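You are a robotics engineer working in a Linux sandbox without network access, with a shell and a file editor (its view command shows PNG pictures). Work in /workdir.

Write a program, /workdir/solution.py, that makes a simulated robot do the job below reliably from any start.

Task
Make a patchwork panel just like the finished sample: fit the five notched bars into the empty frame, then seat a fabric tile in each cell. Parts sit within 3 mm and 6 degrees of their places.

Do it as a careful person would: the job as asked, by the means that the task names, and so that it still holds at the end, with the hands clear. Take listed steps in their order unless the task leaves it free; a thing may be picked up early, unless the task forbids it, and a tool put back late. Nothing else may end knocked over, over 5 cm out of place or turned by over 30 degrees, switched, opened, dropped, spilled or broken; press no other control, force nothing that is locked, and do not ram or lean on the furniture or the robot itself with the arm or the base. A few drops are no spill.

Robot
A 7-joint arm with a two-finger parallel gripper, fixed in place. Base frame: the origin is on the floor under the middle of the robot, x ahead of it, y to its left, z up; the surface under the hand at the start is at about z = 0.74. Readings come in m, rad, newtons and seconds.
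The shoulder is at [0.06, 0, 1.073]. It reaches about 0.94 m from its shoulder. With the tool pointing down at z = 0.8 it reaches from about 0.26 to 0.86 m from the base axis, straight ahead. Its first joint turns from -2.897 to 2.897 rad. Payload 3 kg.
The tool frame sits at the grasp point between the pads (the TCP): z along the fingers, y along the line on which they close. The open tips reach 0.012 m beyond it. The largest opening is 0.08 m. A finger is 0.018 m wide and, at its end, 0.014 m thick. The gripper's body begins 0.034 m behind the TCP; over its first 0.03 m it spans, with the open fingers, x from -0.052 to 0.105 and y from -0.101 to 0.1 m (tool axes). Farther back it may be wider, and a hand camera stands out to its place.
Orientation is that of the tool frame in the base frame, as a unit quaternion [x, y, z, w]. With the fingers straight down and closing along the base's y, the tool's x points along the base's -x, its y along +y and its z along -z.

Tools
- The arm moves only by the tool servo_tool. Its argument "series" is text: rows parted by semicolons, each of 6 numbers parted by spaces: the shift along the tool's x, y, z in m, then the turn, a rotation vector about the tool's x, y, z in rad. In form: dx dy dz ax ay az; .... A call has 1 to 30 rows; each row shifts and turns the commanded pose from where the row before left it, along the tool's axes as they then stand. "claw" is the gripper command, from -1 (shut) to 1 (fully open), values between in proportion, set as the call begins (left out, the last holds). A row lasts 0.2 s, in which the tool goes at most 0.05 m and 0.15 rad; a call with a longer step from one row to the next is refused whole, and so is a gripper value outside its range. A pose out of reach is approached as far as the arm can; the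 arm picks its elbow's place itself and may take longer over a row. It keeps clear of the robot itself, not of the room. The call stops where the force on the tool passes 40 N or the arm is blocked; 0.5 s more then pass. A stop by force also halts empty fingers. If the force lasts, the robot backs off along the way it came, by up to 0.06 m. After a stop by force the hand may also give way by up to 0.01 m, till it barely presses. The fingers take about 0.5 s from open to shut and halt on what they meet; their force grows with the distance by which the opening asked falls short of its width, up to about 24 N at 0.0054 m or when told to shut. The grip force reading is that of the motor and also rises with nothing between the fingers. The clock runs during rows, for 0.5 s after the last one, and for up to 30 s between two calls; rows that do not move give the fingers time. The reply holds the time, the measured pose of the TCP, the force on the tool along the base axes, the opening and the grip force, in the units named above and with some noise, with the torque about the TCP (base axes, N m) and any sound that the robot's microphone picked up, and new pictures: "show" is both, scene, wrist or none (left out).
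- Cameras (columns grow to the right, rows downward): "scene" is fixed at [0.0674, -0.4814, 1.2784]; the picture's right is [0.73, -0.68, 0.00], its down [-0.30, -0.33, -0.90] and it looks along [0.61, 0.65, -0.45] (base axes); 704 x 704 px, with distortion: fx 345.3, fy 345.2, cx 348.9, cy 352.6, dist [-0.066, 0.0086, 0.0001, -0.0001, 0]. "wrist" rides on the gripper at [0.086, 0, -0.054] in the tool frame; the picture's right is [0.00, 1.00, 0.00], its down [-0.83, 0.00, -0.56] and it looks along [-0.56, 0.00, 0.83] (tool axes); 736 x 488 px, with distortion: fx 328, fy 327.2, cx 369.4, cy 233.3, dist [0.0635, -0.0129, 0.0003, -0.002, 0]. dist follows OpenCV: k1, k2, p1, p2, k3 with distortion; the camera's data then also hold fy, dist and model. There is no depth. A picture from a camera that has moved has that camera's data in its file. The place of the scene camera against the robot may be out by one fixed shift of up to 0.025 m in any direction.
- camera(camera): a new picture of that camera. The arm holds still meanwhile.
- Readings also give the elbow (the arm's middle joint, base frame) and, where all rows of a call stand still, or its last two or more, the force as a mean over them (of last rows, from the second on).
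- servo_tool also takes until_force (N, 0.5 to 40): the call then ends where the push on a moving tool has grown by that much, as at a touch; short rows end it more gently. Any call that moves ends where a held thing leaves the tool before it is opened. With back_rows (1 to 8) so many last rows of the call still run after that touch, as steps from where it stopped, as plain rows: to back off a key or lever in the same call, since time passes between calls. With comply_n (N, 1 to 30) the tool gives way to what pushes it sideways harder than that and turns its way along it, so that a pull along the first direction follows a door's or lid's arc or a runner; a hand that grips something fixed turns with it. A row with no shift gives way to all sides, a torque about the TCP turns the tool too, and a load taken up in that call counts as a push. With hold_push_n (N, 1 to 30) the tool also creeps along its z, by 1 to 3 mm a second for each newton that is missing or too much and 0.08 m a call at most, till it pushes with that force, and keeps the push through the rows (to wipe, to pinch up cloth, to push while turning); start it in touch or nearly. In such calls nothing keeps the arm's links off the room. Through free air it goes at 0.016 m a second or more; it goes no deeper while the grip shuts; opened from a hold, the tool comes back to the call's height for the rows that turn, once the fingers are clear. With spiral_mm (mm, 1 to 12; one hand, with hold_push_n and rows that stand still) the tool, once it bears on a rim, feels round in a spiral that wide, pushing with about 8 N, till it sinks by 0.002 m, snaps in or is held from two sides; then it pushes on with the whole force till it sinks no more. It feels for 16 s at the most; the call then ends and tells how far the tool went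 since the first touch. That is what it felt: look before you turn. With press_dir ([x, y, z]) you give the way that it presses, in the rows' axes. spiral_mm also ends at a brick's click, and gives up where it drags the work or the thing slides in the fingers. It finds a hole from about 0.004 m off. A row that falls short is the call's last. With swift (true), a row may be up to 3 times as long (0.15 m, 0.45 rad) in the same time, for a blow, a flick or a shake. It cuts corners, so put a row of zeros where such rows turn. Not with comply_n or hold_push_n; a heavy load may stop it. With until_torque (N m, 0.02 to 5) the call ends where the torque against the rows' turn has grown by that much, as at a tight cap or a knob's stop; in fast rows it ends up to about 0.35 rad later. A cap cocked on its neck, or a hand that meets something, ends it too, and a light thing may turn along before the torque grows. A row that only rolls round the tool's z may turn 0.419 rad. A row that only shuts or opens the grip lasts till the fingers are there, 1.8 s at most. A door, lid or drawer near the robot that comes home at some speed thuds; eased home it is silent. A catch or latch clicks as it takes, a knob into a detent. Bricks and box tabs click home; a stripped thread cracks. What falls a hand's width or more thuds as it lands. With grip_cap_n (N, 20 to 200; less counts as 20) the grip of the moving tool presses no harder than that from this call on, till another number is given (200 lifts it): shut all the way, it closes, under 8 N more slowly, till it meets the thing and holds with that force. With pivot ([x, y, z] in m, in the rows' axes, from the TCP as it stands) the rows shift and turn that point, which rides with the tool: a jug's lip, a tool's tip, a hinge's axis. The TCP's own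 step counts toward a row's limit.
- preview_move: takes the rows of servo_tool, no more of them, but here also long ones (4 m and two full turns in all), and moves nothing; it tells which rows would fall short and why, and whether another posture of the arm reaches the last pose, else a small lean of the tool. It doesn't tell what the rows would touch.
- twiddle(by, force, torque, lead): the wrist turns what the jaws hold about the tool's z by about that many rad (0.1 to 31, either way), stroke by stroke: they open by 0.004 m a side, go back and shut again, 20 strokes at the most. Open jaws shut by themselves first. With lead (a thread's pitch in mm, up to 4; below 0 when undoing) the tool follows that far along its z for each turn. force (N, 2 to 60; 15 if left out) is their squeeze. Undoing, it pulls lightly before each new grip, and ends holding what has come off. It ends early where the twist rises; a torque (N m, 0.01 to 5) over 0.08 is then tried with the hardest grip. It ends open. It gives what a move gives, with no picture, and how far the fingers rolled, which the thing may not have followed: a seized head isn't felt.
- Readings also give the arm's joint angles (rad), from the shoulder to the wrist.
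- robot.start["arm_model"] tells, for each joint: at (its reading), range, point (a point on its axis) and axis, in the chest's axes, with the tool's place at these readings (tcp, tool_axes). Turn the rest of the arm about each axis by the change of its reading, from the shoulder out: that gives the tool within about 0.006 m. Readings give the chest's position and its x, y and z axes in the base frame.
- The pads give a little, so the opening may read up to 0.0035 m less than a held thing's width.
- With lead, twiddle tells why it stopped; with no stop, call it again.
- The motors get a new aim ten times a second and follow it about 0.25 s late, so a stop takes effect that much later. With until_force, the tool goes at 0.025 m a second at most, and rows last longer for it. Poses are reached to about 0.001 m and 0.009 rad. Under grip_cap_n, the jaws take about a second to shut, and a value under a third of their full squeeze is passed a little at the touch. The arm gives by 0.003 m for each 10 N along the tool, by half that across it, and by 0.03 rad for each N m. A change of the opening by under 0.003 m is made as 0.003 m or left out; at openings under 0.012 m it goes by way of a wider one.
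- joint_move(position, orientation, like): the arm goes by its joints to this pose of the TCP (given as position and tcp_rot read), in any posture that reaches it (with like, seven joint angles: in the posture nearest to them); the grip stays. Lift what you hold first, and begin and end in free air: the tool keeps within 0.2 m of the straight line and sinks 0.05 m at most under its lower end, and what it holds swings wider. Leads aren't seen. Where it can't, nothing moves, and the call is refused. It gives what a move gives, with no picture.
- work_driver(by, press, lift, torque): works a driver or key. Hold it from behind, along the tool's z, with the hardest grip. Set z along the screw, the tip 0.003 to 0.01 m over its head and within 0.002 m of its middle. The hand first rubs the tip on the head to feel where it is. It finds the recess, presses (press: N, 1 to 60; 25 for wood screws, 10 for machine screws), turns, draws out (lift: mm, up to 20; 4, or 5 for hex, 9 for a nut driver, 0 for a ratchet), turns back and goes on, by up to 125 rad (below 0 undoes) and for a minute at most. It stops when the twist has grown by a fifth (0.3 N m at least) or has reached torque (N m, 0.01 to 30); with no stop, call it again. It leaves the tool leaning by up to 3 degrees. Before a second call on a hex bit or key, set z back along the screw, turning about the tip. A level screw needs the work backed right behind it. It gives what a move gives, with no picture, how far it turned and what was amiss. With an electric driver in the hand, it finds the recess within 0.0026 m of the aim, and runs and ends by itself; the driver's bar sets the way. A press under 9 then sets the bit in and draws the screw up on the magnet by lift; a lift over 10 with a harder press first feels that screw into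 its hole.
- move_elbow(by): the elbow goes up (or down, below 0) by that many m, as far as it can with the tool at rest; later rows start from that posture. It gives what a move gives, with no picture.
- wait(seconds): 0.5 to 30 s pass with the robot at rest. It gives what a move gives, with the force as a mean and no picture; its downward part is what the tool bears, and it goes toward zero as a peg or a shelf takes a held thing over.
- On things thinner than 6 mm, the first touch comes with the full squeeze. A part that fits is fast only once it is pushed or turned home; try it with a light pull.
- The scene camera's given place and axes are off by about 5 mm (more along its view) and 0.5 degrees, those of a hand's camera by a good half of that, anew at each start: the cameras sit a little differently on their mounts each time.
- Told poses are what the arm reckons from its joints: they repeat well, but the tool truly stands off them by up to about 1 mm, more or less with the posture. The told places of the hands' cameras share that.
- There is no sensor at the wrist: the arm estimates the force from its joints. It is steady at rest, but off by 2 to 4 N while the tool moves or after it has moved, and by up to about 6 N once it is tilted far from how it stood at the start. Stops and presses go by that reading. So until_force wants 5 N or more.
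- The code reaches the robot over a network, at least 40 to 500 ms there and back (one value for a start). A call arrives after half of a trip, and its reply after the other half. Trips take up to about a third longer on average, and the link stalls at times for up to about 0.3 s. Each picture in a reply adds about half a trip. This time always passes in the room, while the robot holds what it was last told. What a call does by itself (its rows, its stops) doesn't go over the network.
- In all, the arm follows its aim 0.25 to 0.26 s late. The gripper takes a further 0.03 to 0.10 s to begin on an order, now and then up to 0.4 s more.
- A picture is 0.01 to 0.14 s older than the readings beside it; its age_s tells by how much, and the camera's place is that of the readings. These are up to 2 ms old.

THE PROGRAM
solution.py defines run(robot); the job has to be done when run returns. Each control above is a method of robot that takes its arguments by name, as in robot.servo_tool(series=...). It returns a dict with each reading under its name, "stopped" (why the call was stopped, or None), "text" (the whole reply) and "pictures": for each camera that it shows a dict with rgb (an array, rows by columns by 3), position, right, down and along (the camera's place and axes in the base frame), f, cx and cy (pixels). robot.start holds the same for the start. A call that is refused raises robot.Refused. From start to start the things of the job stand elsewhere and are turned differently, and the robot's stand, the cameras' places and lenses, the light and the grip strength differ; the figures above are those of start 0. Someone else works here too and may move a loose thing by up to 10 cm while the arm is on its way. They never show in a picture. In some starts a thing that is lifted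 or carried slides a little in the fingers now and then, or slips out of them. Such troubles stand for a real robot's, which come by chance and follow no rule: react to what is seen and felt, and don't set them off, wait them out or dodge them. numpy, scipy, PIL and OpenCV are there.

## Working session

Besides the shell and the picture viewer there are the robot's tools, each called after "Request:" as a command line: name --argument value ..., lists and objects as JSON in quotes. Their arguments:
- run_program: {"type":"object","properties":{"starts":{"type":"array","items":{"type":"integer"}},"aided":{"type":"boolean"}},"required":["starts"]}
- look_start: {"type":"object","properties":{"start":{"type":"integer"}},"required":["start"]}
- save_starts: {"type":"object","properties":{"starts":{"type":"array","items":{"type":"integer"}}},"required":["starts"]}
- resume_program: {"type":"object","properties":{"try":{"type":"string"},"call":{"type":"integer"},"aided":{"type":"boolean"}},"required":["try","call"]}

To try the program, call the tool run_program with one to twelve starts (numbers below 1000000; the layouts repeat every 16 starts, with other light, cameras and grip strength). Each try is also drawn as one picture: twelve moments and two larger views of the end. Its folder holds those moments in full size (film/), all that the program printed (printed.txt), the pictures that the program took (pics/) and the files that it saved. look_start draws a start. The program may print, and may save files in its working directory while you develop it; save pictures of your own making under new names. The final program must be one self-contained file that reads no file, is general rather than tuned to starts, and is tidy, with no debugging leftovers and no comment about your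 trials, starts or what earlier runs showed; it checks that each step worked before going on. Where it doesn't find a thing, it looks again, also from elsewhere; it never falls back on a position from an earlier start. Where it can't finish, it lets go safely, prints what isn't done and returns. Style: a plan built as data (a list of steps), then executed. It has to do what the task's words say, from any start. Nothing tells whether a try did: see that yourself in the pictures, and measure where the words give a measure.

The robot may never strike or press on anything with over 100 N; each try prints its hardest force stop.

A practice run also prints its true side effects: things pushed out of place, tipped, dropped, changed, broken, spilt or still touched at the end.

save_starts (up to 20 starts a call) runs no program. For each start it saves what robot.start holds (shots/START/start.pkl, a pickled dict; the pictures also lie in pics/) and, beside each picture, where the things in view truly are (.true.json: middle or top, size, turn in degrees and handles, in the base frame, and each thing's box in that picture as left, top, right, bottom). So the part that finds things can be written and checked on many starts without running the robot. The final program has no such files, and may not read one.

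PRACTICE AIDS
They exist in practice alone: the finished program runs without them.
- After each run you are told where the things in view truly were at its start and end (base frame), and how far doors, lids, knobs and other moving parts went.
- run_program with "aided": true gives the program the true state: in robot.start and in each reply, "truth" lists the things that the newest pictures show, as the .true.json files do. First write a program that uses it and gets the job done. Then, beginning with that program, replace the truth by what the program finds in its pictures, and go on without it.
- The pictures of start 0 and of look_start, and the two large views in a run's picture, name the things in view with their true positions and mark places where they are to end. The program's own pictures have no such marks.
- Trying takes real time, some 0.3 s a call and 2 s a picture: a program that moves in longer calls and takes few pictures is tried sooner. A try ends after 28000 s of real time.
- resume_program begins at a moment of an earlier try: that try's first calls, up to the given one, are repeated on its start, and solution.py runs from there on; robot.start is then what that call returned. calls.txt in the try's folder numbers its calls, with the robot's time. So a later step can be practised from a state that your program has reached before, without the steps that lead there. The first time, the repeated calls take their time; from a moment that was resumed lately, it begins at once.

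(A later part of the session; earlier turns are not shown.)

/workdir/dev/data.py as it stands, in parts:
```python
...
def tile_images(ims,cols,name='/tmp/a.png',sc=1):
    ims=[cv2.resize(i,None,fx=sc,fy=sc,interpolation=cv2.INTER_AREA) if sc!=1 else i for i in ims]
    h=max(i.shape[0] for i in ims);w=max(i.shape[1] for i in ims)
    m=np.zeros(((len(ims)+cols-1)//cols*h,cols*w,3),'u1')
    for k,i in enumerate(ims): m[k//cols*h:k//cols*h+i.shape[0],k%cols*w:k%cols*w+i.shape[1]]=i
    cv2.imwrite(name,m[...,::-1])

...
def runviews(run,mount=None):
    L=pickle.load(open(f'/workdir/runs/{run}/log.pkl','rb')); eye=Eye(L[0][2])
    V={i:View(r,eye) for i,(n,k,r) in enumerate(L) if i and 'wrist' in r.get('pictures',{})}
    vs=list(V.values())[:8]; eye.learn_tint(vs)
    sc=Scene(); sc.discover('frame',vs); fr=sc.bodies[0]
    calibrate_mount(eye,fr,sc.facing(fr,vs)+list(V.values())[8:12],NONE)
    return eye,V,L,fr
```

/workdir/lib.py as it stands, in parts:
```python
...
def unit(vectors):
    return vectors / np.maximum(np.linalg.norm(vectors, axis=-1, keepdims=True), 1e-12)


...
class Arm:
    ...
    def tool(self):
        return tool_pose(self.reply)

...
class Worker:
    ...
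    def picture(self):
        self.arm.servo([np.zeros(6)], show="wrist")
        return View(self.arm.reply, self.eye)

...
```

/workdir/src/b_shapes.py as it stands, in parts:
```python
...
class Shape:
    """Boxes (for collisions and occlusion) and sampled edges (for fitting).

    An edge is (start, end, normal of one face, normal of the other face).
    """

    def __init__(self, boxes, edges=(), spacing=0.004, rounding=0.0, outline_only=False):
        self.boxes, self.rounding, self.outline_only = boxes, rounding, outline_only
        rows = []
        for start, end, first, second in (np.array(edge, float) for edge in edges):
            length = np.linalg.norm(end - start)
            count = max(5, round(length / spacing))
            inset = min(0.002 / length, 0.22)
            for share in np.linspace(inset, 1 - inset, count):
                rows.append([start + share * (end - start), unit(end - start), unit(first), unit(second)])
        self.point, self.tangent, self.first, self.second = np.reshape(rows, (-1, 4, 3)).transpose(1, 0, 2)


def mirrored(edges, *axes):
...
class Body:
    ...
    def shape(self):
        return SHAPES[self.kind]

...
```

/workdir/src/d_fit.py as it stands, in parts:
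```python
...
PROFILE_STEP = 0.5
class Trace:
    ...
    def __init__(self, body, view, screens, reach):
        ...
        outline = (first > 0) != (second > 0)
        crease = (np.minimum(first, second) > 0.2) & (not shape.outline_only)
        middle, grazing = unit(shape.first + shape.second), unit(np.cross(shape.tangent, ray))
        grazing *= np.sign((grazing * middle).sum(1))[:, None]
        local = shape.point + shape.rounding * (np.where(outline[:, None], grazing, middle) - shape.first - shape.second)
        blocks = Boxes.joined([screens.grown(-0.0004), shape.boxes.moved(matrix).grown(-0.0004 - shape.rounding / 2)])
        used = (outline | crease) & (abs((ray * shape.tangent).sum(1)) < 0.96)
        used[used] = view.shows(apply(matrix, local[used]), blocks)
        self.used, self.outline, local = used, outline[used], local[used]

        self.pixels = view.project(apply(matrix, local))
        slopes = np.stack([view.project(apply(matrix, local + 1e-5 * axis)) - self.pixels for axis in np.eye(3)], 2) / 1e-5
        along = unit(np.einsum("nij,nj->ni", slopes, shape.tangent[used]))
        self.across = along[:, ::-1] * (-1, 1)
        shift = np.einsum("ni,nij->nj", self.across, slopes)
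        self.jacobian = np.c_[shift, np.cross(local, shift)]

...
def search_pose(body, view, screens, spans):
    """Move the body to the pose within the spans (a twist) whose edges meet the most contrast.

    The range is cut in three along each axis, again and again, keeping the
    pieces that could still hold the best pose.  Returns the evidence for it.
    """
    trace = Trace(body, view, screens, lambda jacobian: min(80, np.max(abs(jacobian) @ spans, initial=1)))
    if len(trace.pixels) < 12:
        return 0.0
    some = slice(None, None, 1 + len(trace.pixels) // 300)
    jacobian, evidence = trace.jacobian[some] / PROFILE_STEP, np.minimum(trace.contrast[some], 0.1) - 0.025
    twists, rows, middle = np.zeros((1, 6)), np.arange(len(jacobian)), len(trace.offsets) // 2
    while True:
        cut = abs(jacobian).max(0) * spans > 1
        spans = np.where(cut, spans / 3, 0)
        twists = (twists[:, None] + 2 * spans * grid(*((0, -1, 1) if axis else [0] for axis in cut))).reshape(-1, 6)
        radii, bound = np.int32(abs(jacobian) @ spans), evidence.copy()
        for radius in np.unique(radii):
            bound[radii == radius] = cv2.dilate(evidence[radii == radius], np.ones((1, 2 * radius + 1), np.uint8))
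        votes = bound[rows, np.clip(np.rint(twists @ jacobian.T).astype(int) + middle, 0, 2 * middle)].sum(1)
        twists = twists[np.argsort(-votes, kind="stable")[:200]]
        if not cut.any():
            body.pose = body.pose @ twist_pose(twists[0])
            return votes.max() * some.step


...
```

```bash
cd /workdir && cat src/g_work.py /tmp/x.py dev/hook.py dev/replay.py dev/data.py dev/build.sh
```

```text
# ---------------------------------------------------------------------- work

# Poses that show the sample and the whole table: radius, bearing, height, turn, lean.
SURVEY = [(0.47, 38, 1.01, 0, 26), (0.47, 2, 1.01, 0, 26), (0.55, 2, 1.07, 0, -22), (0.47, -34, 1.01, 0, 26),
          (0.67, -32, 1.01, 180, 30), (0.67, -10, 1.01, 180, 30), (0.67, 14, 1.01, 180, 30), (0.67, 38, 1.01, 180, 30)]


class Worker:
    """The eye, the arm and what they know of the table."""

    def __init__(self, robot):
        self.robot, self.arm, self.eye, self.scene = robot, Arm(robot), Eye(robot.start), Scene()
        self.held = None

    @property
    def frame(self):
        frames = self.scene.all_of("frame")
        if not frames:
            raise Trouble("the frame is not where it was")
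        return frames[0]

    def carried(self):
        load = [self.held.shape.boxes.moved(self.held.pose)] if self.held else []
        return Boxes.joined([hand_boxes(self.arm.width), *load])

    def travel(self, goal):
        self.arm.travel(goal, self.carried(), boxes_of(self.scene.bodies))

    def picture(self):
        self.arm.servo([np.zeros(6)], show="wrist")
        return View(self.arm.reply, self.eye)

    def survey(self):
        views = []
        for radius, bearing, z, turn, lean in SURVEY:
            self.travel(from_polar([radius, np.radians(bearing), z, np.radians(turn), np.radians(lean), 0]))
            views.append(self.picture())
        return views

    def lookouts(self, point, height):
        """Free poses from which the camera, this far above the point, looks down on it."""
        obstacles = boxes_of(self.scene.bodies)
        for yaw, lean in itertools.product(np.radians(np.arange(0, 360, 30)), np.radians([15, 30])):
            tool = hand_pose(point, yaw, lean)
            camera = tool @ self.eye.mount
            sight = camera[:3, :3] @ (0, -0.1, 1)
            tool[:3, 3] += point + sight * height / sight[2] - camera[:3, 3]
            if reachable(tool, 0.02) and clearance([tool], self.carried(), obstacles) > 0.02:
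                yield tool

    def effort(self, tool):
        change = to_polar(tool) - to_polar(self.arm.aim)
        return abs(change[1] + change[3]) + np.linalg.norm(tool[:3, 3] - self.arm.aim[:3, 3]) / 0.3

    def calibrate(self, views):
        """Look at the frame from all round, to learn how the camera sits on the hand."""
        tools = sorted(self.lookouts(self.frame.pose[:3, 3], 0.19), key=lambda tool: -to_polar(tool)[3])
        views = self.scene.facing(self.frame, views)
        for index in np.linspace(0, len(tools) - 1, min(4, len(tools))).round().astype(int):
            self.travel(tools[index])
            views.append(self.picture())
        calibrate_mount(self.eye, self.frame, views, boxes_of(self.scene.besides(self.frame)))
        return views

    def prepare(self):
        """Find everything and read the sample; returns {(column, row): (kind, place in the frame)}."""
        views = self.survey()
        self.eye.learn_tint(views)
        for kind in ("easel", "frame"):
            if not self.scene.discover(kind, views):
                raise Trouble(f"the {kind} was not found")
        views = list(dict.fromkeys(views + self.calibrate(views)))
        self.scene.bodies.clear()
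        self.scene.update(views)
        return self.read_sample()

    def read_sample(self):
        """Returns {(column, row): (kind of tile, its seat in the frame)}."""
        easel, pattern = self.scene.all_of("easel")[0], {}
        for distance, aside in ((0.27, 0), (0.33, 0.05), (0.33, -0.05)):
            self.travel(easel.pose @ hand_pose((0.09 - distance, aside, 0.24), 0, -np.radians(25)))
            view = self.picture()
            fit_pose(easel, view, NOTHING, ANYWHERE / 2, 0.012)
            panel = easel.pose @ PANEL_ON_EASEL
            for cell in itertools.product(range(COLUMNS), range(ROWS)):
                kind, matrix = read_tile(panel @ cell_pose(*cell), [view])
                if kind:
                    pattern.setdefault(cell, (kind, inverse(panel) @ matrix))
            if len(pattern) == COLUMNS * ROWS:
                return pattern
        raise Trouble("the sample could not be read")

    def find(self, part):
        """Look at the part from close by; False if it is no longer there."""
        self.arm.set_opening(FULL_OPENING if not part.is_bar else 0.06)
        self.travel(min(self.lookouts(part.pose[:3, 3], 0.19), key=self.effort))
        self.scene.update([self.picture()])
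        return part in self.scene.bodies

    def measure_held(self, view, search=True):
        part = self.held
        axes, others = abs(part.pose[:3, :3].T), boxes_of(self.scene.bodies)
        if search:
            search_pose(part, view, others, np.r_[axes @ (0.004, 0, 0.003), axes @ (0, 0.04, 0)])
        return refine_pose(part, view, others, np.r_[axes @ (0.005, 0.001, 0.002), axes @ (0.004, 0.05, 0.01)])

    def pick(self, part, grasp, opening):
        self.arm.set_opening(opening)
        self.travel(raised(part.pose @ grasp, 0.06))
        view = self.picture()
        self.scene.update([view])
        if part not in self.scene.bodies:
            raise Trouble("the part has been moved")
        self.arm.move(raised(part.pose @ grasp, 0.022), rest=1)
        self.arm.settle(raised(part.pose @ grasp, 0.022))
        self.arm.move(raised(self.arm.aim, -0.022), pace=SLOW, until_force=10)
        self.arm.set_opening(0)
        print('grip', self.arm.width, self.arm.reply['force'], show(inverse(part.pose @ grasp) @ self.arm.tool))
        part.pose, part.held, self.held = inverse(grasp), True, part
        self.arm.move(raised(self.arm.aim, 0.012), pace=SLOW)
        self.arm.move(raised(self.arm.aim, 0.048), pace=STEADY)
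        share = self.measure_held(self.picture())
        print('held', round(share, 2), show(grasp @ part.pose))

    def sight(self, place, search=False):
        """Measure frame and held part in one picture; returns the view and the tool pose that joins them."""
        view = self.picture()
        held = self.measure_held(view, search)
        frame = Body("frame", self.frame.pose)
        screens = Boxes.joined([boxes_of(self.scene.besides(self.frame)), self.held.shape.boxes.moved(view.tool @ self.held.pose).grown(0.001)])
        if search:
            search_pose(frame, view, screens, np.array([0.004, 0.004, 0, 0, 0, 0.02]))
        share = refine_pose(frame, view, screens, NEAR_TABLE)
        print('  sight %.2f %.2f' % (held, share), show(inverse(frame.pose @ place) @ view.tool @ self.held.pose), self.arm.reply['force'], 'aim-tool', show(inverse(view.tool) @ self.arm.aim))
        self.scene.set_frame(frame.pose)
        return view, frame.pose @ place @ inverse(self.held.pose)


def show(m):
    t = pose_twist(m)
    return '[%.2f %.2f %.2f | %.1f %.1f %.1f]' % tuple(t * 1000)


def run(robot):
    w=Worker(robot); p=w.prepare(); arm=w.arm
    seats=[('long',flat_pose(0,y,FRAME_FLOOR)) for y in lattice_lines(ROWS)]+[('short',flat_pose(x,0,FRAME_FLOOR,QUARTER)) for x in lattice_lines(COLUMNS)]
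    for kind,seat in seats:
        part=min((b for b in w.scene.all_of(kind) if b.seat is None),key=lambda b:np.hypot(*b.xy))
        opts=[]
        for d,e in itertools.product((0,np.pi),repeat=2):
            g=flat_pose(0,0,0,d)@hand_pose((-0.01 if kind=='short' else 0,0,0.015),0); pl=seat@flat_pose(0,0,0,e)
            if reachable(part.pose@g) and reachable(w.frame.pose@pl@g): opts.append((w.effort(part.pose@g)+abs(to_polar(part.pose@g)[3]-to_polar(w.frame.pose@pl@g)[3]),g,pl))
        _,g,pl=min(opts,key=lambda o:o[0])
        print('==',kind,len(LOG)); w.pick(part,g,0.022)
        w.travel(raised(w.frame.pose@pl@inverse(part.pose),0.05))
        v,goal=w.sight(pl,True)
        for k in range(3):
            arm.move(arm.aim@inverse(v.tool)@raised(goal,0.016),pace=STEADY if k==0 else SLOW)
            v,goal=w.sight(pl)
        z0=arm.tool[2,3]
        for d in (0.004,0.005,0.007):
            ok=arm.follow([raised(arm.aim,-d)],(0.002,0.02),until_force=8)
            print('  down',ok,arm.reply['stopped'],round(1000*(z0-arm.tool[2,3]),1),arm.reply['force'],arm.reply['torque'])
            v,goal=w.sight(pl,True)
            if not ok: break
        arm.set_opening(0.02); part.held=False; w.held=None; part.seat=pl; part.pose=w.frame.pose@pl
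        arm.move(raised(arm.aim,0.06),pace=STEADY)
        v=w.picture(); b=Body(kind,part.pose); sh=fit_pose(b,[v],boxes_of(w.scene.besides(part)),ANYWHERE,shift=.002,turn=.01)
        print('  end',round(sh,2),show(inverse(part.pose)@b.pose))


# ---- development logging (not part of the final program)
import pickle as _pickle, traceback as _tb
_run = run
class _Logged:
    def __init__(s, robot):
        s._r = robot; s.start = robot.start; s.Refused = robot.Refused; s.log = [("start", {}, robot.start)]
    def __getattr__(s, name):
        def call(**k):
            try: r = getattr(s._r, name)(**k)
            except s._r.Refused as e:
                s.log.append((name, k, {"refused": str(e)})); raise
            s.log.append((name, k, r)); return r
        return call
def run(robot):
    global LOG
    logged = _Logged(robot); LOG = logged.log
    try: _run(logged)
    except Exception: print(_tb.format_exc())
    finally: _pickle.dump(logged.log, open("log.pkl", "wb"))
# python3 dev/replay.py RUNFOLDER [debug]: feeds the logged replies to solution.py; stops where the calls differ
import sys,pickle,importlib.util,numpy as np
class Diverged(BaseException): pass
class Replay:
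    class Refused(Exception): pass
    def __init__(s,run,strict=True): s.log=pickle.load(open(f'/workdir/runs/{run}/log.pkl','rb')); s.start=s.log[0][2]; s.i=0; s.strict=strict
    def __getattr__(s,name):
        def call(**k):
            s.i+=1
            if s.i>=len(s.log): raise Diverged('end of log')
            n,kk,r=s.log[s.i]
            if n!=name or (s.strict and set(k)!=set(kk)): raise Diverged(f'call {s.i}: {name} {list(k)} vs {n} {list(kk)}')
            if 'refused' in r: raise s.Refused(r['refused'])
            return r
        return call
def load(path='/workdir/solution.py'):
    sp=importlib.util.spec_from_file_location('sol',path); m=importlib.util.module_from_spec(sp); sp.loader.exec_module(m); return m
if __name__=='__main__':
    m=load(); m.DEBUG=len(sys.argv)>2; r=Replay(sys.argv[1]); m.LOG=r
    try: getattr(m,'_run',m.run)(r)
    except Diverged as e: print('DIVERGED',e)
import sys,glob,pickle; sys.path.insert(0,'/workdir')
from lib import *
np.set_printoptions(precision=4,suppress=True,linewidth=170)
PAL=np.array([(255,0,255),(110,130,150),(70,40,30),(0,170,0),(240,240,220),(220,0,0),(240,200,0),(0,0,200)],'u1')
def survey(s):
    L=pickle.load(open(glob.glob(f'/workdir/runs/00[67]_start{s}/log.pkl')[0],'rb')); T={}
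    for r in L:
        for t in r.get('truth',[]): T[(t['name'],tuple(t['centre']))]=t
    eye=Eye(L[0]); V=[View(r,eye) for r in L[1:] if 'wrist' in r['pictures']]
    eye.learn_tint(V[1:])
    return eye,V,list(T.values())
def tile_images(ims,cols,name='/tmp/a.png',sc=1):
    ims=[cv2.resize(i,None,fx=sc,fy=sc,interpolation=cv2.INTER_AREA) if sc!=1 else i for i in ims]
    h=max(i.shape[0] for i in ims);w=max(i.shape[1] for i in ims)
    m=np.zeros(((len(ims)+cols-1)//cols*h,cols*w,3),'u1')
    for k,i in enumerate(ims): m[k//cols*h:k//cols*h+i.shape[0],k%cols*w:k%cols*w+i.shape[1]]=i
    cv2.imwrite(name,m[...,::-1])

NONE=Boxes.spanning([])
def logviews(run):
    L=pickle.load(open(f'/workdir/runs/{run}/log.pkl','rb')); eye=Eye(L[0])
    return eye,{i:View(r,eye) for i,r in enumerate(L) if 'wrist' in r['pictures']},L
def overlay(view,bodies,screens=NONE,sc=1,gamma=0.7,crop=None):
    im=(255*(np.asarray(view.picture['rgb'])/255.)**gamma).astype('u1')
    im=cv2.resize(im,None,fx=sc,fy=sc,interpolation=cv2.INTER_CUBIC)
    P=[]
    for b in bodies:
        others=Boxes.joined([screens]+[o.shape.boxes.moved(o.pose_in(view)) for o in bodies if o is not b])
        t=Trace(b,view,others,lambda j:2); o,f=t.nearest_edges(); P.append(t.pixels)
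        for p,oo,ff in zip(t.pixels,o,f):
            q=(p+0.5)*sc-0.5
            cv2.circle(im,(int(q[0]*16),int(q[1]*16)),14,(0,255,0) if ff and abs(oo)<1 else (255,0,255),-1,cv2.LINE_AA,4)
    if crop is not None:
        P=np.concatenate(P)*sc
        if len(P):
            lo=np.maximum(P.min(0)-crop,0).astype(int); hi=(P.max(0)+crop).astype(int); im=im[lo[1]:hi[1],lo[0]:hi[0]]
    return im
def show(m): 
    t=pose_twist(m); return 'xyz %s rot(mrad) %s'%(np.round(t[:3]*1000,2),np.round(t[3:]*1000,1))

def runviews(run,mount=None):
    L=pickle.load(open(f'/workdir/runs/{run}/log.pkl','rb')); eye=Eye(L[0][2])
    V={i:View(r,eye) for i,(n,k,r) in enumerate(L) if i and 'wrist' in r.get('pictures',{})}
    vs=list(V.values())[:8]; eye.learn_tint(vs)
    sc=Scene(); sc.discover('frame',vs); fr=sc.bodies[0]
    calibrate_mount(eye,fr,sc.facing(fr,vs)+list(V.values())[8:12],NONE)
    return eye,V,L,fr
#!/bin/bash
# builds solution.py from src; "dev" appends the logging hooks; an extra file may follow
cd /workdir
cat src/*.py > lib.py
cp lib.py solution.py
for f in "$@"; do cat $f >> solution.py; done
python3 -c "import ast;ast.parse(open('solution.py').read())"
```

View /workdir/start0/pics/000_scene.png

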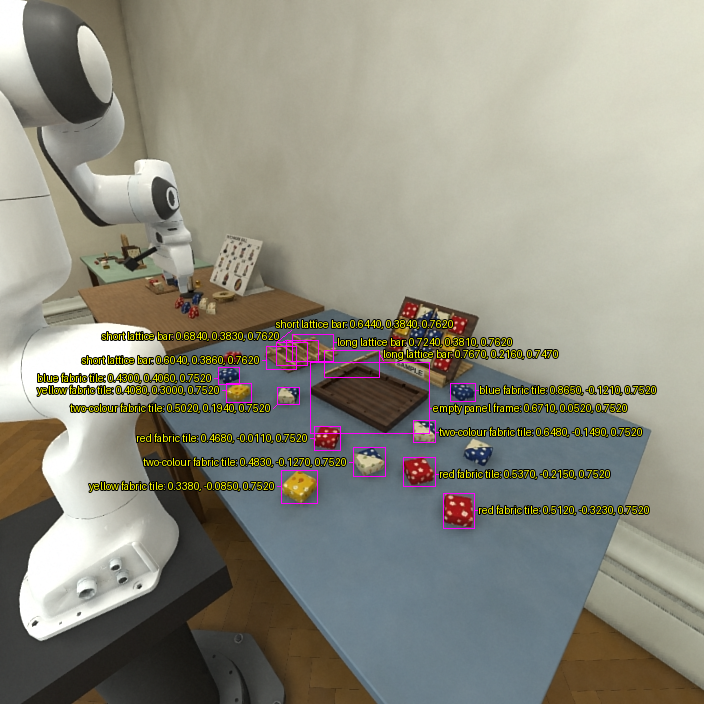

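```bash
cd /workdir && ls runs | head -80 && cat dev/t6.py dev/far.py && cat runs/011_start0/printed.txt | head -90
```

```text
002_start0
003_start0
004_start0
005_start1
006_start16
006_start18
006_start19
006_start20
006_start21
006_start22
006_start23
006_start24
006_start25
006_start26
006_start27
006_start28
007_start17
007_start29
007_start30
007_start31
008_start19
008_start22
008_start25
009_start19
009_start22
009_start25
010_start0
011_start0
import sys,time; sys.path.insert(0,'dev')
from data import *
eye,V,L,fr=runviews('011_start0')
r=np.radians(-92.25)
T=[('long',.7235,.381),('short',.6835,.3826),('short',.6435,.3841),('short',.6035,.3857)]
rack=Body('rack',flat_pose(.683,.383,.74,r))
ids=[i for i in V if V[i].tool[1,3]>.3 and V[i].tool[2,3]<.85]
print(ids)
t0=time.time()
for i in ids[::2]:
    for k,x,y in T:
        P=flat_pose(x,y,.7545,r); o=[]
        for dx in (-.004,0,.004):
            b=Body(k,P@flat_pose(dx,0.001,0)); sh=fit_pose(b,V[i],boxes_of([rack]),NEAR_TABLE,.005); o.append('%.2f %5.1f %5.1f'%(sh,*(1000*(inverse(P)@b.pose)[:2,3])))
        print(i,k,round(V[i].shows(apply(P,b.shape.point)).mean(),2),' | '.join(o))
print(time.time()-t0)
for i in V:
    if 0.007<L[i][2]['gripper_width']<.009:
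        k='long' if i<87 else 'short'; g=hand_pose((-0.01 if k=='short' else 0,0,0.015),0); o=[]
        if i>145: g=hand_pose((-0.032,0,0.015),0)
        for dx in (-.003,.003):
            b=Body(k,inverse(g)@flat_pose(dx,0,0)); b.held=True
            e=search_pose(b,V[i],NONE,np.array([0.005,0.0005,.003,0,.04,0]))
            sh=refine_pose(b,V[i],NONE,np.array([.005,.001,.002,.004,.05,.01])); o.append('%.2f %.1f %s'%(sh,e,np.round(1000*pose_twist(g@b.pose),1)))
        print(i,' | '.join(o))
import sys; sys.path.insert(0,'dev')
from data import *
for s in range(16,32):
    eye,V,T=survey(s); o=[]
    for t in T:
        c=np.array(t['centre'][:2])-(.06,0); r=np.hypot(*c); b=np.arctan2(c[1],c[0]); a=np.radians(t['yaw'])
        if 'bar' in t['name']:
            d=np.array([np.cos(a),np.sin(a)])*t['size'][0]/2
            if r>.785: o.append('%s%s r%.3f ends %.3f/%.3f rel%d'%(t['name'][0],'R' if t['centre'][2]>.76 else '',r,*sorted([np.hypot(*(c+d)),np.hypot(*(c-d))]),np.degrees(wrap(a-b,np.pi))))
        elif 'tile' in t['name'] and r>.79: o.append('T r%.3f rel%d'%(r,np.degrees(wrap(a-b,QUARTER))))
    print(s%16,' | '.join(o))
L=pickle.load(open('runs/002_start0/log.pkl','rb')); print([k for k in L[1]]); print(L[1]['text']); print(L[0]['arm_model'])
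== long 29
grip 0.0077 [-0.1, 0.7, 2.2] [0.03 -0.36 0.18 | 2.4 0.0 1.4]
held 0.95 [0.81 0.16 -0.14 | -0.0 -9.6 1.1]
  sight 0.94 1.00 [-0.37 0.11 48.54 | 2.3 9.7 -11.0] [1.7, -0.3, 1.7] aim-tool [0.29 0.54 0.19 | 0.1 2.7 -2.0]
  sight 0.96 0.97 [0.07 0.02 16.19 | -5.3 5.1 -3.4] [1.0, -0.1, 1.1] aim-tool [0.60 0.63 0.36 | -3.6 -0.9 -4.2]
  sight 0.95 0.98 [0.07 0.15 16.22 | -0.5 -1.0 5.1] [1.5, -0.4, 2.0] aim-tool [0.54 0.64 0.20 | -3.1 0.4 1.0]
  sight 0.96 0.97 [-0.21 0.19 16.21 | -1.1 -0.8 -4.3] [1.2, -0.5, 1.2] aim-tool [0.57 0.46 0.43 | -4.0 1.5 -2.2]
  down True None 4.2 [2.7, -1.5, 0.9] [0.1, 0.22, 0.04]
  sight 0.96 0.98 [-0.15 0.38 12.10 | -0.9 -2.7 -3.8] [2.7, -1.6, 1.2] aim-tool [0.70 0.12 0.43 | -3.8 1.4 -1.7]
  down True None 9.5 [0.9, -0.5, 3.8] [0.15, 0.1, -0.08]
  sight 0.98 0.96 [-0.57 0.56 7.01 | -1.6 -2.8 -4.1] [0.9, -0.5, 3.9] aim-tool [0.51 0.13 0.44 | -3.5 1.5 -2.2]
  down True None 15.7 [-1.4, -0.7, 5.1] [0.08, -0.12, 0.05]
  sight 0.97 0.92 [-0.33 0.82 0.35 | -1.0 0.7 -5.1] [-0.9, -0.7, 5.3] aim-tool [0.44 0.10 0.73 | -3.3 0.3 -2.1]
  end 0.99 [-0.07 0.78 0.26 | -0.4 1.1 -5.5]
== long 58
grip 0.0077 [2.1, 0.1, 1.6] [0.27 0.15 0.18 | 2.9 5.3 0.7]
held 0.87 [-1.06 -0.19 0.30 | 0.0 4.4 0.0]
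  sight 0.99 1.00 [0.00 -0.64 50.13 | -1.3 1.4 5.5] [1.2, 1.0, 1.6] aim-tool [-0.22 0.01 0.28 | 3.9 1.9 1.1]
  sight 0.97 1.00 [0.63 0.05 15.82 | 2.1 -3.7 0.4] [1.8, 0.4, 1.3] aim-tool [-0.78 -0.21 -0.03 | 2.9 -0.7 2.1]
  sight 0.96 1.00 [-0.03 0.76 15.89 | 2.7 -3.0 0.5] [1.0, -0.2, 1.1] aim-tool [-0.60 0.60 -0.21 | 0.7 -4.4 2.5]
  sight 0.97 1.00 [-0.13 -0.44 15.89 | -3.0 3.7 0.8] [1.5, 0.6, 0.0] aim-tool [-0.47 0.26 -0.24 | 4.1 -0.7 3.1]
  down True None 3.1 [0.9, 0.8, 1.5] [0.04, 0.0, -0.01]
  sight 0.95 1.00 [-0.13 -0.28 12.85 | -2.1 3.8 0.6] [1.4, 1.0, 1.7] aim-tool [-0.35 0.60 0.85 | 3.3 0.3 3.2]
  down True None 8.9 [1.6, 0.6, 0.3] [0.0, 0.05, 0.0]
  sight 0.98 0.99 [-0.36 -0.13 7.30 | -3.1 3.6 0.2] [1.0, 0.8, 0.3] aim-tool [0.09 0.75 0.17 | 3.8 -0.7 2.9]
  down True None 15.9 [0.2, 1.7, 1.1] [-0.09, 0.01, 0.09]
  sight 0.96 0.98 [-0.55 -0.08 -0.06 | -3.4 2.2 -0.3] [0.0, 1.9, 1.4] aim-tool [-0.06 0.40 0.05 | 4.0 -2.1 3.3]
  end 0.99 [-0.26 0.16 -0.79 | -0.4 -0.1 -0.5]
== short 87
grip 0.0077 [-0.3, 1.0, 1.6] [0.26 0.55 0.53 | -3.4 3.7 0.4]
held 0.82 [0.11 -0.23 1.03 | 0.1 -1.1 1.4]
  sight 0.87 0.92 [0.22 0.74 50.47 | 0.5 -5.6 4.9] [2.2, -0.8, 1.1] aim-tool [-0.04 0.49 0.52 | -1.1 -1.0 4.6]
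  sight 0.94 0.85 [0.22 0.52 16.18 | -4.6 4.6 -4.7] [1.0, 0.3, 2.2] aim-tool [-0.01 1.18 -0.15 | 4.1 -2.0 0.6]
  sight 0.92 0.84 [-0.55 -0.20 16.25 | 1.0 0.9 4.0] [-0.3, 0.0, 0.9] aim-tool [0.72 0.99 0.12 | 3.1 -3.9 4.6]
  sight 0.92 0.80 [0.86 -0.25 16.27 | 1.5 2.1 -5.0] [0.3, 0.4, 0.6] aim-tool [-0.10 0.72 0.29 | 1.9 -2.7 -0.3]
  down True None 3.8 [-0.2, 0.7, 2.5] [0.01, 0.13, -0.05]
  sight 0.92 0.84 [0.58 -0.21 12.51 | 0.9 -1.5 -4.3] [0.6, 0.6, 2.7] aim-tool [0.11 0.60 0.58 | 2.1 -6.4 0.2]
  down True None 9.3 [2.4, 0.1, 2.0] [-0.04, 0.27, 0.06]
  sight 0.92 0.63 [3.97 -0.31 6.93 | 1.4 -6.8 -1.5] [1.9, 0.2, 1.8] aim-tool [0.39 0.52 -0.04 | 2.2 -3.1 -0.0]
  down True None 15.9 [1.1, 0.2, 2.7] [-0.01, -0.05, -0.01]
  sight 0.98 0.63 [0.35 0.74 0.91 | 0.4 -3.6 -3.1] [0.9, 0.2, 2.8] aim-tool [0.53 0.60 0.70 | 2.1 -0.3 0.4]
  end 0.99 [-0.91 1.05 -1.08 | -0.9 4.1 -3.3]
== short 113
grip 0.0074 [2.4, 0.1, 0.8] [-0.42 -0.09 0.64 | 0.9 -1.0 4.1]
held 0.85 [0.05 -0.26 0.51 | 0.0 5.5 1.8]
  sight 0.88 0.89 [-0.76 -0.77 49.62 | 1.6 -9.7 3.0] [0.8, 2.0, 3.3] aim-tool [0.77 0.14 -0.48 | -1.0 -5.1 4.6]
  sight 0.93 0.79 [0.21 0.19 16.44 | 2.5 2.4 3.5] [0.1, 2.3, 3.7] aim-tool [0.62 0.40 -0.18 | -3.2 -3.2 7.9]
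  sight 0.94 0.78 [-0.50 -0.43 16.35 | 2.8 1.6 -5.2] [0.6, 2.3, 3.6] aim-tool [1.26 -0.18 0.13 | -6.1 -0.9 2.7]
  sight 0.94 0.76 [0.27 0.30 16.31 | -4.1 -2.8 -5.4] [0.4, 1.6, 2.7] aim-tool [0.76 -0.03 0.58 | -2.2 -4.9 -2.5]
  down True None 4.7 [0.7, 0.7, 2.8] [0.08, 0.19, 0.02]
  sight 0.94 0.73 [0.09 0.10 11.60 | -4.4 -1.4 -1.7] [0.9, 1.0, 2.7] aim-tool [1.14 -0.12 -0.13 | -1.9 -5.0 -0.0]
  down True None 9.5 [1.3, -0.3, 3.3] [0.05, 0.24, -0.07]
  sight 0.92 0.67 [3.96 0.00 6.40 | -3.8 0.5 2.1] [1.4, -0.3, 3.2] aim-tool [0.87 -0.25 -0.14 | -2.3 -5.1 -2.0]
  down True None 16.4 [0.9, 1.8, 3.4] [-0.07, -0.13, -0.17]
  sight 1.00 0.69 [-0.30 0.28 -0.76 | -4.2 4.8 7.4] [-0.2, 0.8, 3.0] aim-tool [0.89 -0.07 0.08 | -2.1 -1.4 5.0]
  end 1.0 [-1.47 0.43 -2.42 | 0.0 5.9 6.2]
== short 140
grip 0.0074 [-0.3, -0.6, 1.5] [-0.06 -0.49 0.50 | -4.6 1.7 0.9]
held 0.75 [4.00 -0.24 0.15 | 0.1 16.6 -0.6]
  sight 0.65 0.90 [3.68 -0.09 50.57 | 0.5 -7.4 -3.7] [2.9, 1.9, 0.2] aim-tool [1.32 0.03 -0.92 | -0.1 -4.2 0.5]
  sight 0.74 0.88 [0.58 -0.35 17.03 | 1.8 1.9 4.2] [0.1, 1.2, 1.6] aim-tool [0.66 -0.13 -0.02 | -1.7 -1.7 5.4]
  sight 0.75 0.90 [-0.01 0.41 15.74 | 1.9 -0.9 -5.3] [-0.4, 1.0, 1.5] aim-tool [1.03 0.03 -0.28 | -3.5 0.2 0.8]
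  sight 0.74 0.91 [0.07 -0.61 15.84 | -2.6 -3.3 1.0] [0.0, 1.0, 0.6] aim-tool [1.30 -0.61 -0.78 | -1.1 -4.7 1.6]
  down True None 2.5 [-0.2, 1.9, 2.8] [-0.03, -0.33, 0.09]
  sight 0.74 0.87 [3.81 -0.18 13.46 | -3.1 13.8 3.5] [-0.1, 1.7, 2.9] aim-tool [1.44 0.07 1.09 | -0.5 5.5 3.4]
  down True None 7.2 [-0.6, 1.2, 3.7] [-0.18, -0.12, -0.09]
  sight 0.76 0.86 [8.43 -0.36 7.10 | -3.1 64.5 1.9] [-0.2, 2.6, 4.5] aim-tool [1.50 -0.25 1.10 | -0.5 2.2 2.7]
  down False stopped in row 3: the force on the tool changed by as much as was asked; the commanded pose now lies on the row's line, as far along as the tool got 7.2 [-0.7, 2.0, 2.3] [-0.2, 0.18, -0.06]
  sight 0.73 0.82 [12.81 -0.30 7.64 | -2.4 84.0 1.4] [-0.4, 2.0, 1.7] aim-tool [0.28 0.07 0.10 | -0.3 2.2 -1.3]
  end 0.86 [9.60 -0.26 4.95 | -0.8 7.1 2.7]
```

```bash
cd /workdir && cat > /tmp/v.py <<'E'
import sys,time; sys.path.insert(0,'dev')
from data import *
eye,V,L,fr=runviews('011_start0')
ims=[]
for i in V:
    if i>85 and i<125: print(i, L[i][2]['gripper_width'], np.round(V[i].tool[:3,3],3))
for i in (91,97,99,105):
    if i in V: ims.append((255*(np.asarray(V[i].picture['rgb'])/255.)**.7).astype('u1'))
print(len(ims))
E
python3 /tmp/v.py
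```

```text
86 0.0195 [0.698 0.053 0.825]
89 0.0226 [0.602 0.376 0.83 ]
95 0.0077 [0.602 0.376 0.829]
97 0.0077 [0.654 0.107 0.814]
99 0.0077 [0.654 0.107 0.779]
101 0.0077 [0.655 0.107 0.779]
103 0.0077 [0.653 0.107 0.779]
105 0.0077 [0.653 0.108 0.776]
107 0.0077 [0.654 0.108 0.77 ]
109 0.0077 [0.654 0.108 0.764]
112 0.0195 [0.653 0.107 0.823]
115 0.0226 [0.642 0.375 0.829]
122 0.0074 [0.643 0.374 0.829]
124 0.0074 [0.661 0.051 0.814]
3
```

```bash
cd /workdir && cat > /tmp/v.py <<'E'
import sys,time; sys.path.insert(0,'dev')
from data import *
eye,V,L,fr=runviews('011_start0')
ims=[]
for i in (89,95,99,112):
    ims.append((255*(np.asarray(V[i].picture['rgb'])/255.)**.7).astype('u1'))
tile_images(ims,2)
E
python3 /tmp/v.py
```

```text
(no output)
```

View /tmp/a.png

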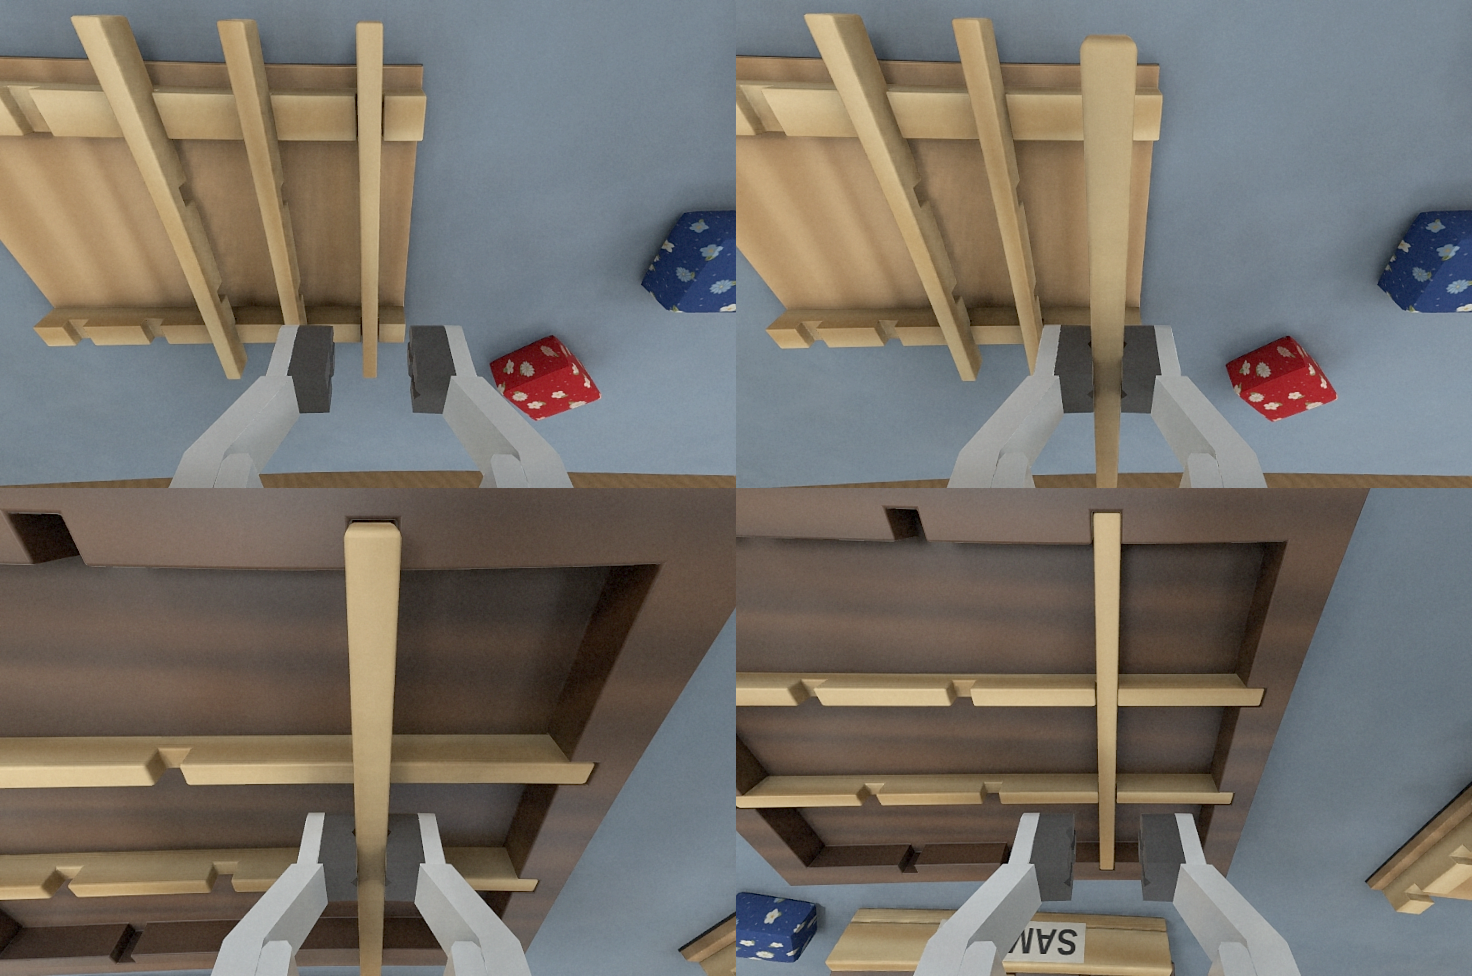

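```bash
cd /workdir && python3 - <<'E'
import re
p='src/b_shapes.py'; s=open(p).read()
s=s.replace('''    An edge is (start, end, normal of one face, normal of the other face).
    """''','''    An edge is (start, end, normal of one face, normal of the other face).
    The samples of short edges weigh more, as they alone fix a bar's ends.
    """''')
s=s.replace("        rows = []\n        for start, end, first, second in","        rows, weights = [], []\n        for start, end, first, second in")
s=s.replace("""unit(first), unit(second)])
        self.point""","""unit(first), unit(second)])
                weights.append(5 / count)
        self.weight = np.array(weights) ** 0.7
        self.point""")
open(p,'w').write(s)
p='src/d_fit.py'; s=open(p).read()
s=s.replace("self.used, self.outline, local = used, outline[used], local[used]","self.weight, local = shape.weight[used], local[used]")
s=s.replace("""    jacobian, evidence = trace.jacobian[some] / PROFILE_STEP, np.minimum(trace.contrast[some], 0.1) - 0.025
""","""    jacobian = trace.jacobian[some] / PROFILE_STEP
    evidence = (np.minimum(trace.contrast[some], 0.1) - 0.025) * trace.weight[some, None]
""")
open(p,'w').write(s)
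E
dev/build.sh && python3 dev/t6.py | cut -c1-200; python3 dev/far.py | head -16
```

```text
[60, 69, 89, 95, 115, 122, 142, 149]
60 long 0.83 0.97   0.2  -0.5 | 0.97   0.2  -0.5 | 0.97   0.2  -0.5
60 short 0.66 0.95  -0.1  -0.7 | 0.95  -0.1  -0.7 | 0.86   4.0  -0.7
60 short 0.86 0.97  -0.3  -1.0 | 0.97  -0.3  -1.0 | 0.97  -0.3  -1.0
60 short 0.81 0.95  -0.3  -1.1 | 0.94  -0.3  -1.2 | 0.94  -0.3  -1.1
89 long 0.77 0.13   0.9   2.7 | 0.13   2.6  -1.3 | 0.14   5.5   1.0
89 short 0.95 0.91  -0.1  -0.2 | 0.92  -0.1  -0.2 | 0.91  -0.1  -0.2
89 short 0.72 0.97  -0.2  -0.4 | 0.97  -0.3  -0.4 | 0.90   8.9  -0.4
89 short 1.0 0.99  -0.6  -0.6 | 0.99  -0.6  -0.6 | 0.99  -0.6  -0.6
115 long 0.7 0.09   1.2   3.8 | 0.15   2.7   1.1 | 0.10   8.1   1.5
115 short 0.71 0.90   0.0  -0.5 | 0.89   0.0  -0.5 | 0.41  -0.3   3.7
115 short 1.0 1.00   0.1  -0.6 | 1.00   0.1  -0.6 | 1.00   0.1  -0.6
115 short 0.71 0.13  -9.7   5.4 | 0.13  -4.7   5.3 | 0.14  -2.2   5.0
142 long 0.5 0.21  -4.1  -4.0 | 0.11   1.9   4.5 | 0.21   3.0  -3.8
142 short 1.0 0.99  -0.2  -0.7 | 0.99  -0.2  -0.7 | 0.99  -0.2  -0.7
142 short 0.67 0.22  -9.5   4.6 | 0.17  -2.8   4.8 | 0.17   2.4   4.6
142 short 0.89 0.20  -9.2   4.8 | 0.30  -6.3   0.2 | 0.26  -1.9   0.2
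1.2765271663665771
39 0.96 4.9 [ 0.7  0.2 -0.1  0.  -8.3  1.1] | 0.96 5.0 [ 0.8  0.2 -0.1  0.  -8.7  1.1]
42 0.93 5.7 [ 0.   0.2 -1.2 -0.   2.8  0.4] | 0.91 5.4 [ 0.1  0.2 -1.3 -0.   2.1  0.4]
44 0.95 5.7 [ 0.   0.2 -1.2 -0.1  3.   0.2] | 0.94 5.6 [ 0.1  0.2 -1.2 -0.1  2.9  0.2]
46 0.92 5.7 [ 0.   0.2 -1.2 -0.1  2.9 -0. ] | 0.92 5.6 [ 0.1  0.2 -1.2 -0.   2.8 -0. ]
48 0.94 5.7 [ 0.   0.2 -1.2 -0.1  3.  -0.1] | 0.95 5.6 [ 0.   0.2 -1.2 -0.   2.9 -0.1]
50 0.96 5.7 [ 0.1  0.2 -1.2 -0.1  0.7  0.3] | 0.96 5.6 [ 0.2  0.2 -1.3 -0.1  0.2  0.3]
52 0.97 5.8 [ 0.1  0.2 -1.3 -0.1  0.5  0.5] | 0.99 5.7 [ 0.2  0.2 -1.3 -0.1 -0.4  0.5]
54 0.95 5.7 [ 0.1  0.2 -1.3 -0.1  3.1  0.2] | 0.96 5.5 [ 0.1  0.2 -1.4 -0.1  1.9  0.2]
69 0.90 4.2 [ 0.9  0.2  0.4  0.1 -4.   0.1] | 0.90 4.3 [ 0.9  0.2  0.4  0.  -3.5  0.1]
71 0.98 5.1 [ 0.8  0.2  0.4  0.  -3.8  0.3] | 0.98 5.3 [ 0.8  0.2  0.4  0.  -3.7  0.4]
73 0.96 5.5 [ 0.8  0.2  0.4  0.  -2.9  0.3] | 0.95 5.5 [ 0.9  0.2  0.3 -0.  -3.3  0.3]
75 0.95 5.4 [ 0.8  0.2  0.4 -0.  -3.6  0.4] | 0.95 5.5 [ 0.9  0.2  0.3 -0.  -3.9  0.3]
77 0.97 5.5 [ 0.9  0.2  0.3 -0.  -2.9  0.4] | 0.97 5.5 [ 0.9  0.2  0.3 -0.  -3.7  0.3]
79 0.96 5.5 [ 0.9  0.2  0.3  0.  -2.9  0.3] | 0.96 5.6 [ 0.9  0.2  0.3 -0.  -3.1  0.3]
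81 0.98 5.5 [ 1.   0.2  0.3  0.  -3.9 -0.2] | 0.97 5.6 [ 1.   0.2  0.3 -0.  -4.  -0.2]
83 0.96 5.5 [ 1.   0.2  0.2  0.  -4.7 -0.2] | 0.97 5.6 [ 1.1  0.2  0.2 -0.  -5.6 -0.2]
95 0.76 0.8 [-0.1  0.3  1.1 -0.  -7.7  1.8] | 0.77 0.9 [-0.1  0.3  1.3 -0.  -3.9  1.8]
97 0.84 1.0 [-2.2  0.2  0.9  0.1  8.5  0.5] | 0.87 1.2 [-0.2  0.2  1.1  0.   6.4  0.5]
99 0.89 1.4 [-0.2  0.2  1.8  0.  -3.6  0.6] | 0.89 1.8 [-0.2  0.2  1.5 -0.1  0.4  0.6]
101 0.87 1.5 [-1.9  0.2  1.8  0.  -4.8  0.4] | 0.89 1.7 [-0.2  0.2  1.5 -0.1 -0.4  0.5]
103 0.89 1.4 [-0.1  0.2  1.9  0.  -4.9  0.4] | 0.89 1.7 [-0.2  0.2  1.5 -0.1 -0.6  0.3]
105 0.87 1.3 [-0.1  0.2  2.1  0.  -7.5  0.6] | 0.89 1.7 [-0.1  0.2  1.8 -0.  -4.1  0.5]
107 0.91 1.3 [-0.6  0.2  1.  -0.  17.6  1.3] | 0.89 1.6 [0.1 0.2 2.  0.  2.9 1.5]
109 0.89 1.3 [ 1.   0.2  1.3 -0.   9.   1.6] | 0.89 1.7 [ 1.   0.2  1.3 -0.   8.9  1.6]
122 0.80 0.9 [-0.1  0.3  1.6 -0.  -2.6  0.8] | 0.81 1.2 [ -0.1   0.3   1.2  -0.1 -12.9   1.8]
124 0.86 1.2 [-2.1  0.3  0.8 -0.   3.5  0.6] | 0.84 1.5 [-2.1  0.3  0.4 -0.   5.8  0.7]
126 0.88 1.4 [-7.8  0.3  0.9 -0.1  0.5  0.6] | 0.90 1.8 [-0.1  0.3  0.8  0.   2.2  0.6]
128 0.89 1.5 [-1.8  0.3  1.4 -0.1 -5.9  0.4] | 0.89 1.9 [-1.8  0.3  0.8 -0.   3.3  0.4]
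130 0.88 1.4 [-7.8  0.3  0.9 -0.1 -1.7  0.3] | 0.91 1.8 [-0.1  0.3  0.8  0.   1.7  0.3]
132 0.88 1.4 [-0.1  0.3  1.2 -0.1 -4.9  1.5] | 0.90 1.9 [-0.1  0.3  0.8 -0.   0.8  1.5]
134 0.89 1.3 [-0.5  0.3  1.2 -0.1 -5.5  2.3] | 0.91 1.8 [ 0.1  0.3  0.8 -0.   1.7  2.2]
136 0.88 1.5 [-7.4  0.3  0.9  0.  -2.9 -0.3] | 0.91 1.7 [ 1.1  0.3  0.4  0.1  5.5 -0.1]
149 0.88 1.8 [ -0.    0.2   1.4  -0.2 -16.1   0.5] | 0.88 1.9 [ -0.    0.2   1.4  -0.2 -16.6   0.5]
151 0.87 1.9 [ -0.    0.3   2.1  -0.1 -23.3   1.6] | 0.87 2.8 [  0.1   0.3   1.   -0.1 -14.4   1.6]
153 0.91 2.4 [  0.    0.3   1.2  -0.3 -14.6   0.9] | 0.91 3.3 [  0.    0.3   1.   -0.3 -13.1   0.9]
155 0.91 2.4 [ -0.1   0.3   1.4  -0.3 -15.    0.9] | 0.91 3.4 [ -0.    0.3   1.2  -0.3 -13.9   0.9]
157 0.91 2.4 [  0.    0.2   1.4  -0.3 -16.3   0.8] | 0.91 3.4 [  0.    0.3   1.2  -0.2 -15.2   0.8]
159 0.91 2.4 [  0.1   0.3   2.   -0.3 -31.2   1.3] | 0.91 3.3 [  0.1   0.3   1.2  -0.2 -23.3   1.4]
161 0.72 2.4 [  0.2   0.2  -0.8  -0.1 -43.3   0.1] | 0.71 2.7 [  0.2   0.3  -0.8  -0.1 -43.3   1.4]
163 0.71 2.4 [  0.3   0.4  -0.3  -0.1 -48.5   2. ] | 0.69 2.6 [  0.3   0.5  -0.9  -0.1 -42.5   3. ]
0 T r0.814 rel-9
1 l r0.809 ends 0.692/0.926 rel6 | T r0.857 rel3
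2 l r0.786 ends 0.729/0.856 rel-56 | sR r0.798 ends 0.746/0.857 rel51 | T r0.820 rel16
3 l r0.803 ends 0.783/0.840 rel75 | T r0.807 rel36 | T r0.830 rel31
4 lR r0.800 ends 0.746/0.868 rel58 | l r0.867 ends 0.783/0.959 rel41 | T r0.869 rel-35
5 l r0.867 ends 0.836/0.913 rel70 | T r0.823 rel2
6 l r0.879 ends 0.869/0.905 rel81 | lR r0.789 ends 0.715/0.872 rel48 | T r0.813 rel7 | T r0.824 rel-16
7 l r0.885 ends 0.830/0.952 rel58 | T r0.849 rel-4
8 l r0.809 ends 0.781/0.852 rel72 | T r0.831 rel26 | T r0.871 rel-18
9 lR r0.803 ends 0.766/0.854 rel67 | l r0.875 ends 0.853/0.912 rel75 | T r0.791 rel-32
10 lR r0.863 ends 0.809/0.929 rel59 | lR r0.830 ends 0.773/0.898 rel57 | sR r0.797 ends 0.750/0.850 rel56 | T r0.851 rel-11
11 l r0.869 ends 0.769/0.973 rel30 | T r0.859 rel20
12 T r0.828 rel2 | T r0.845 rel-20
13 
14 T r0.834 rel14 | T r0.855 rel-5
15 sR r0.847 ends 0.780/0.918 rel39 | sR r0.822 ends 0.753/0.895 rel37 | sR r0.798 ends 0.727/0.873 rel34
```

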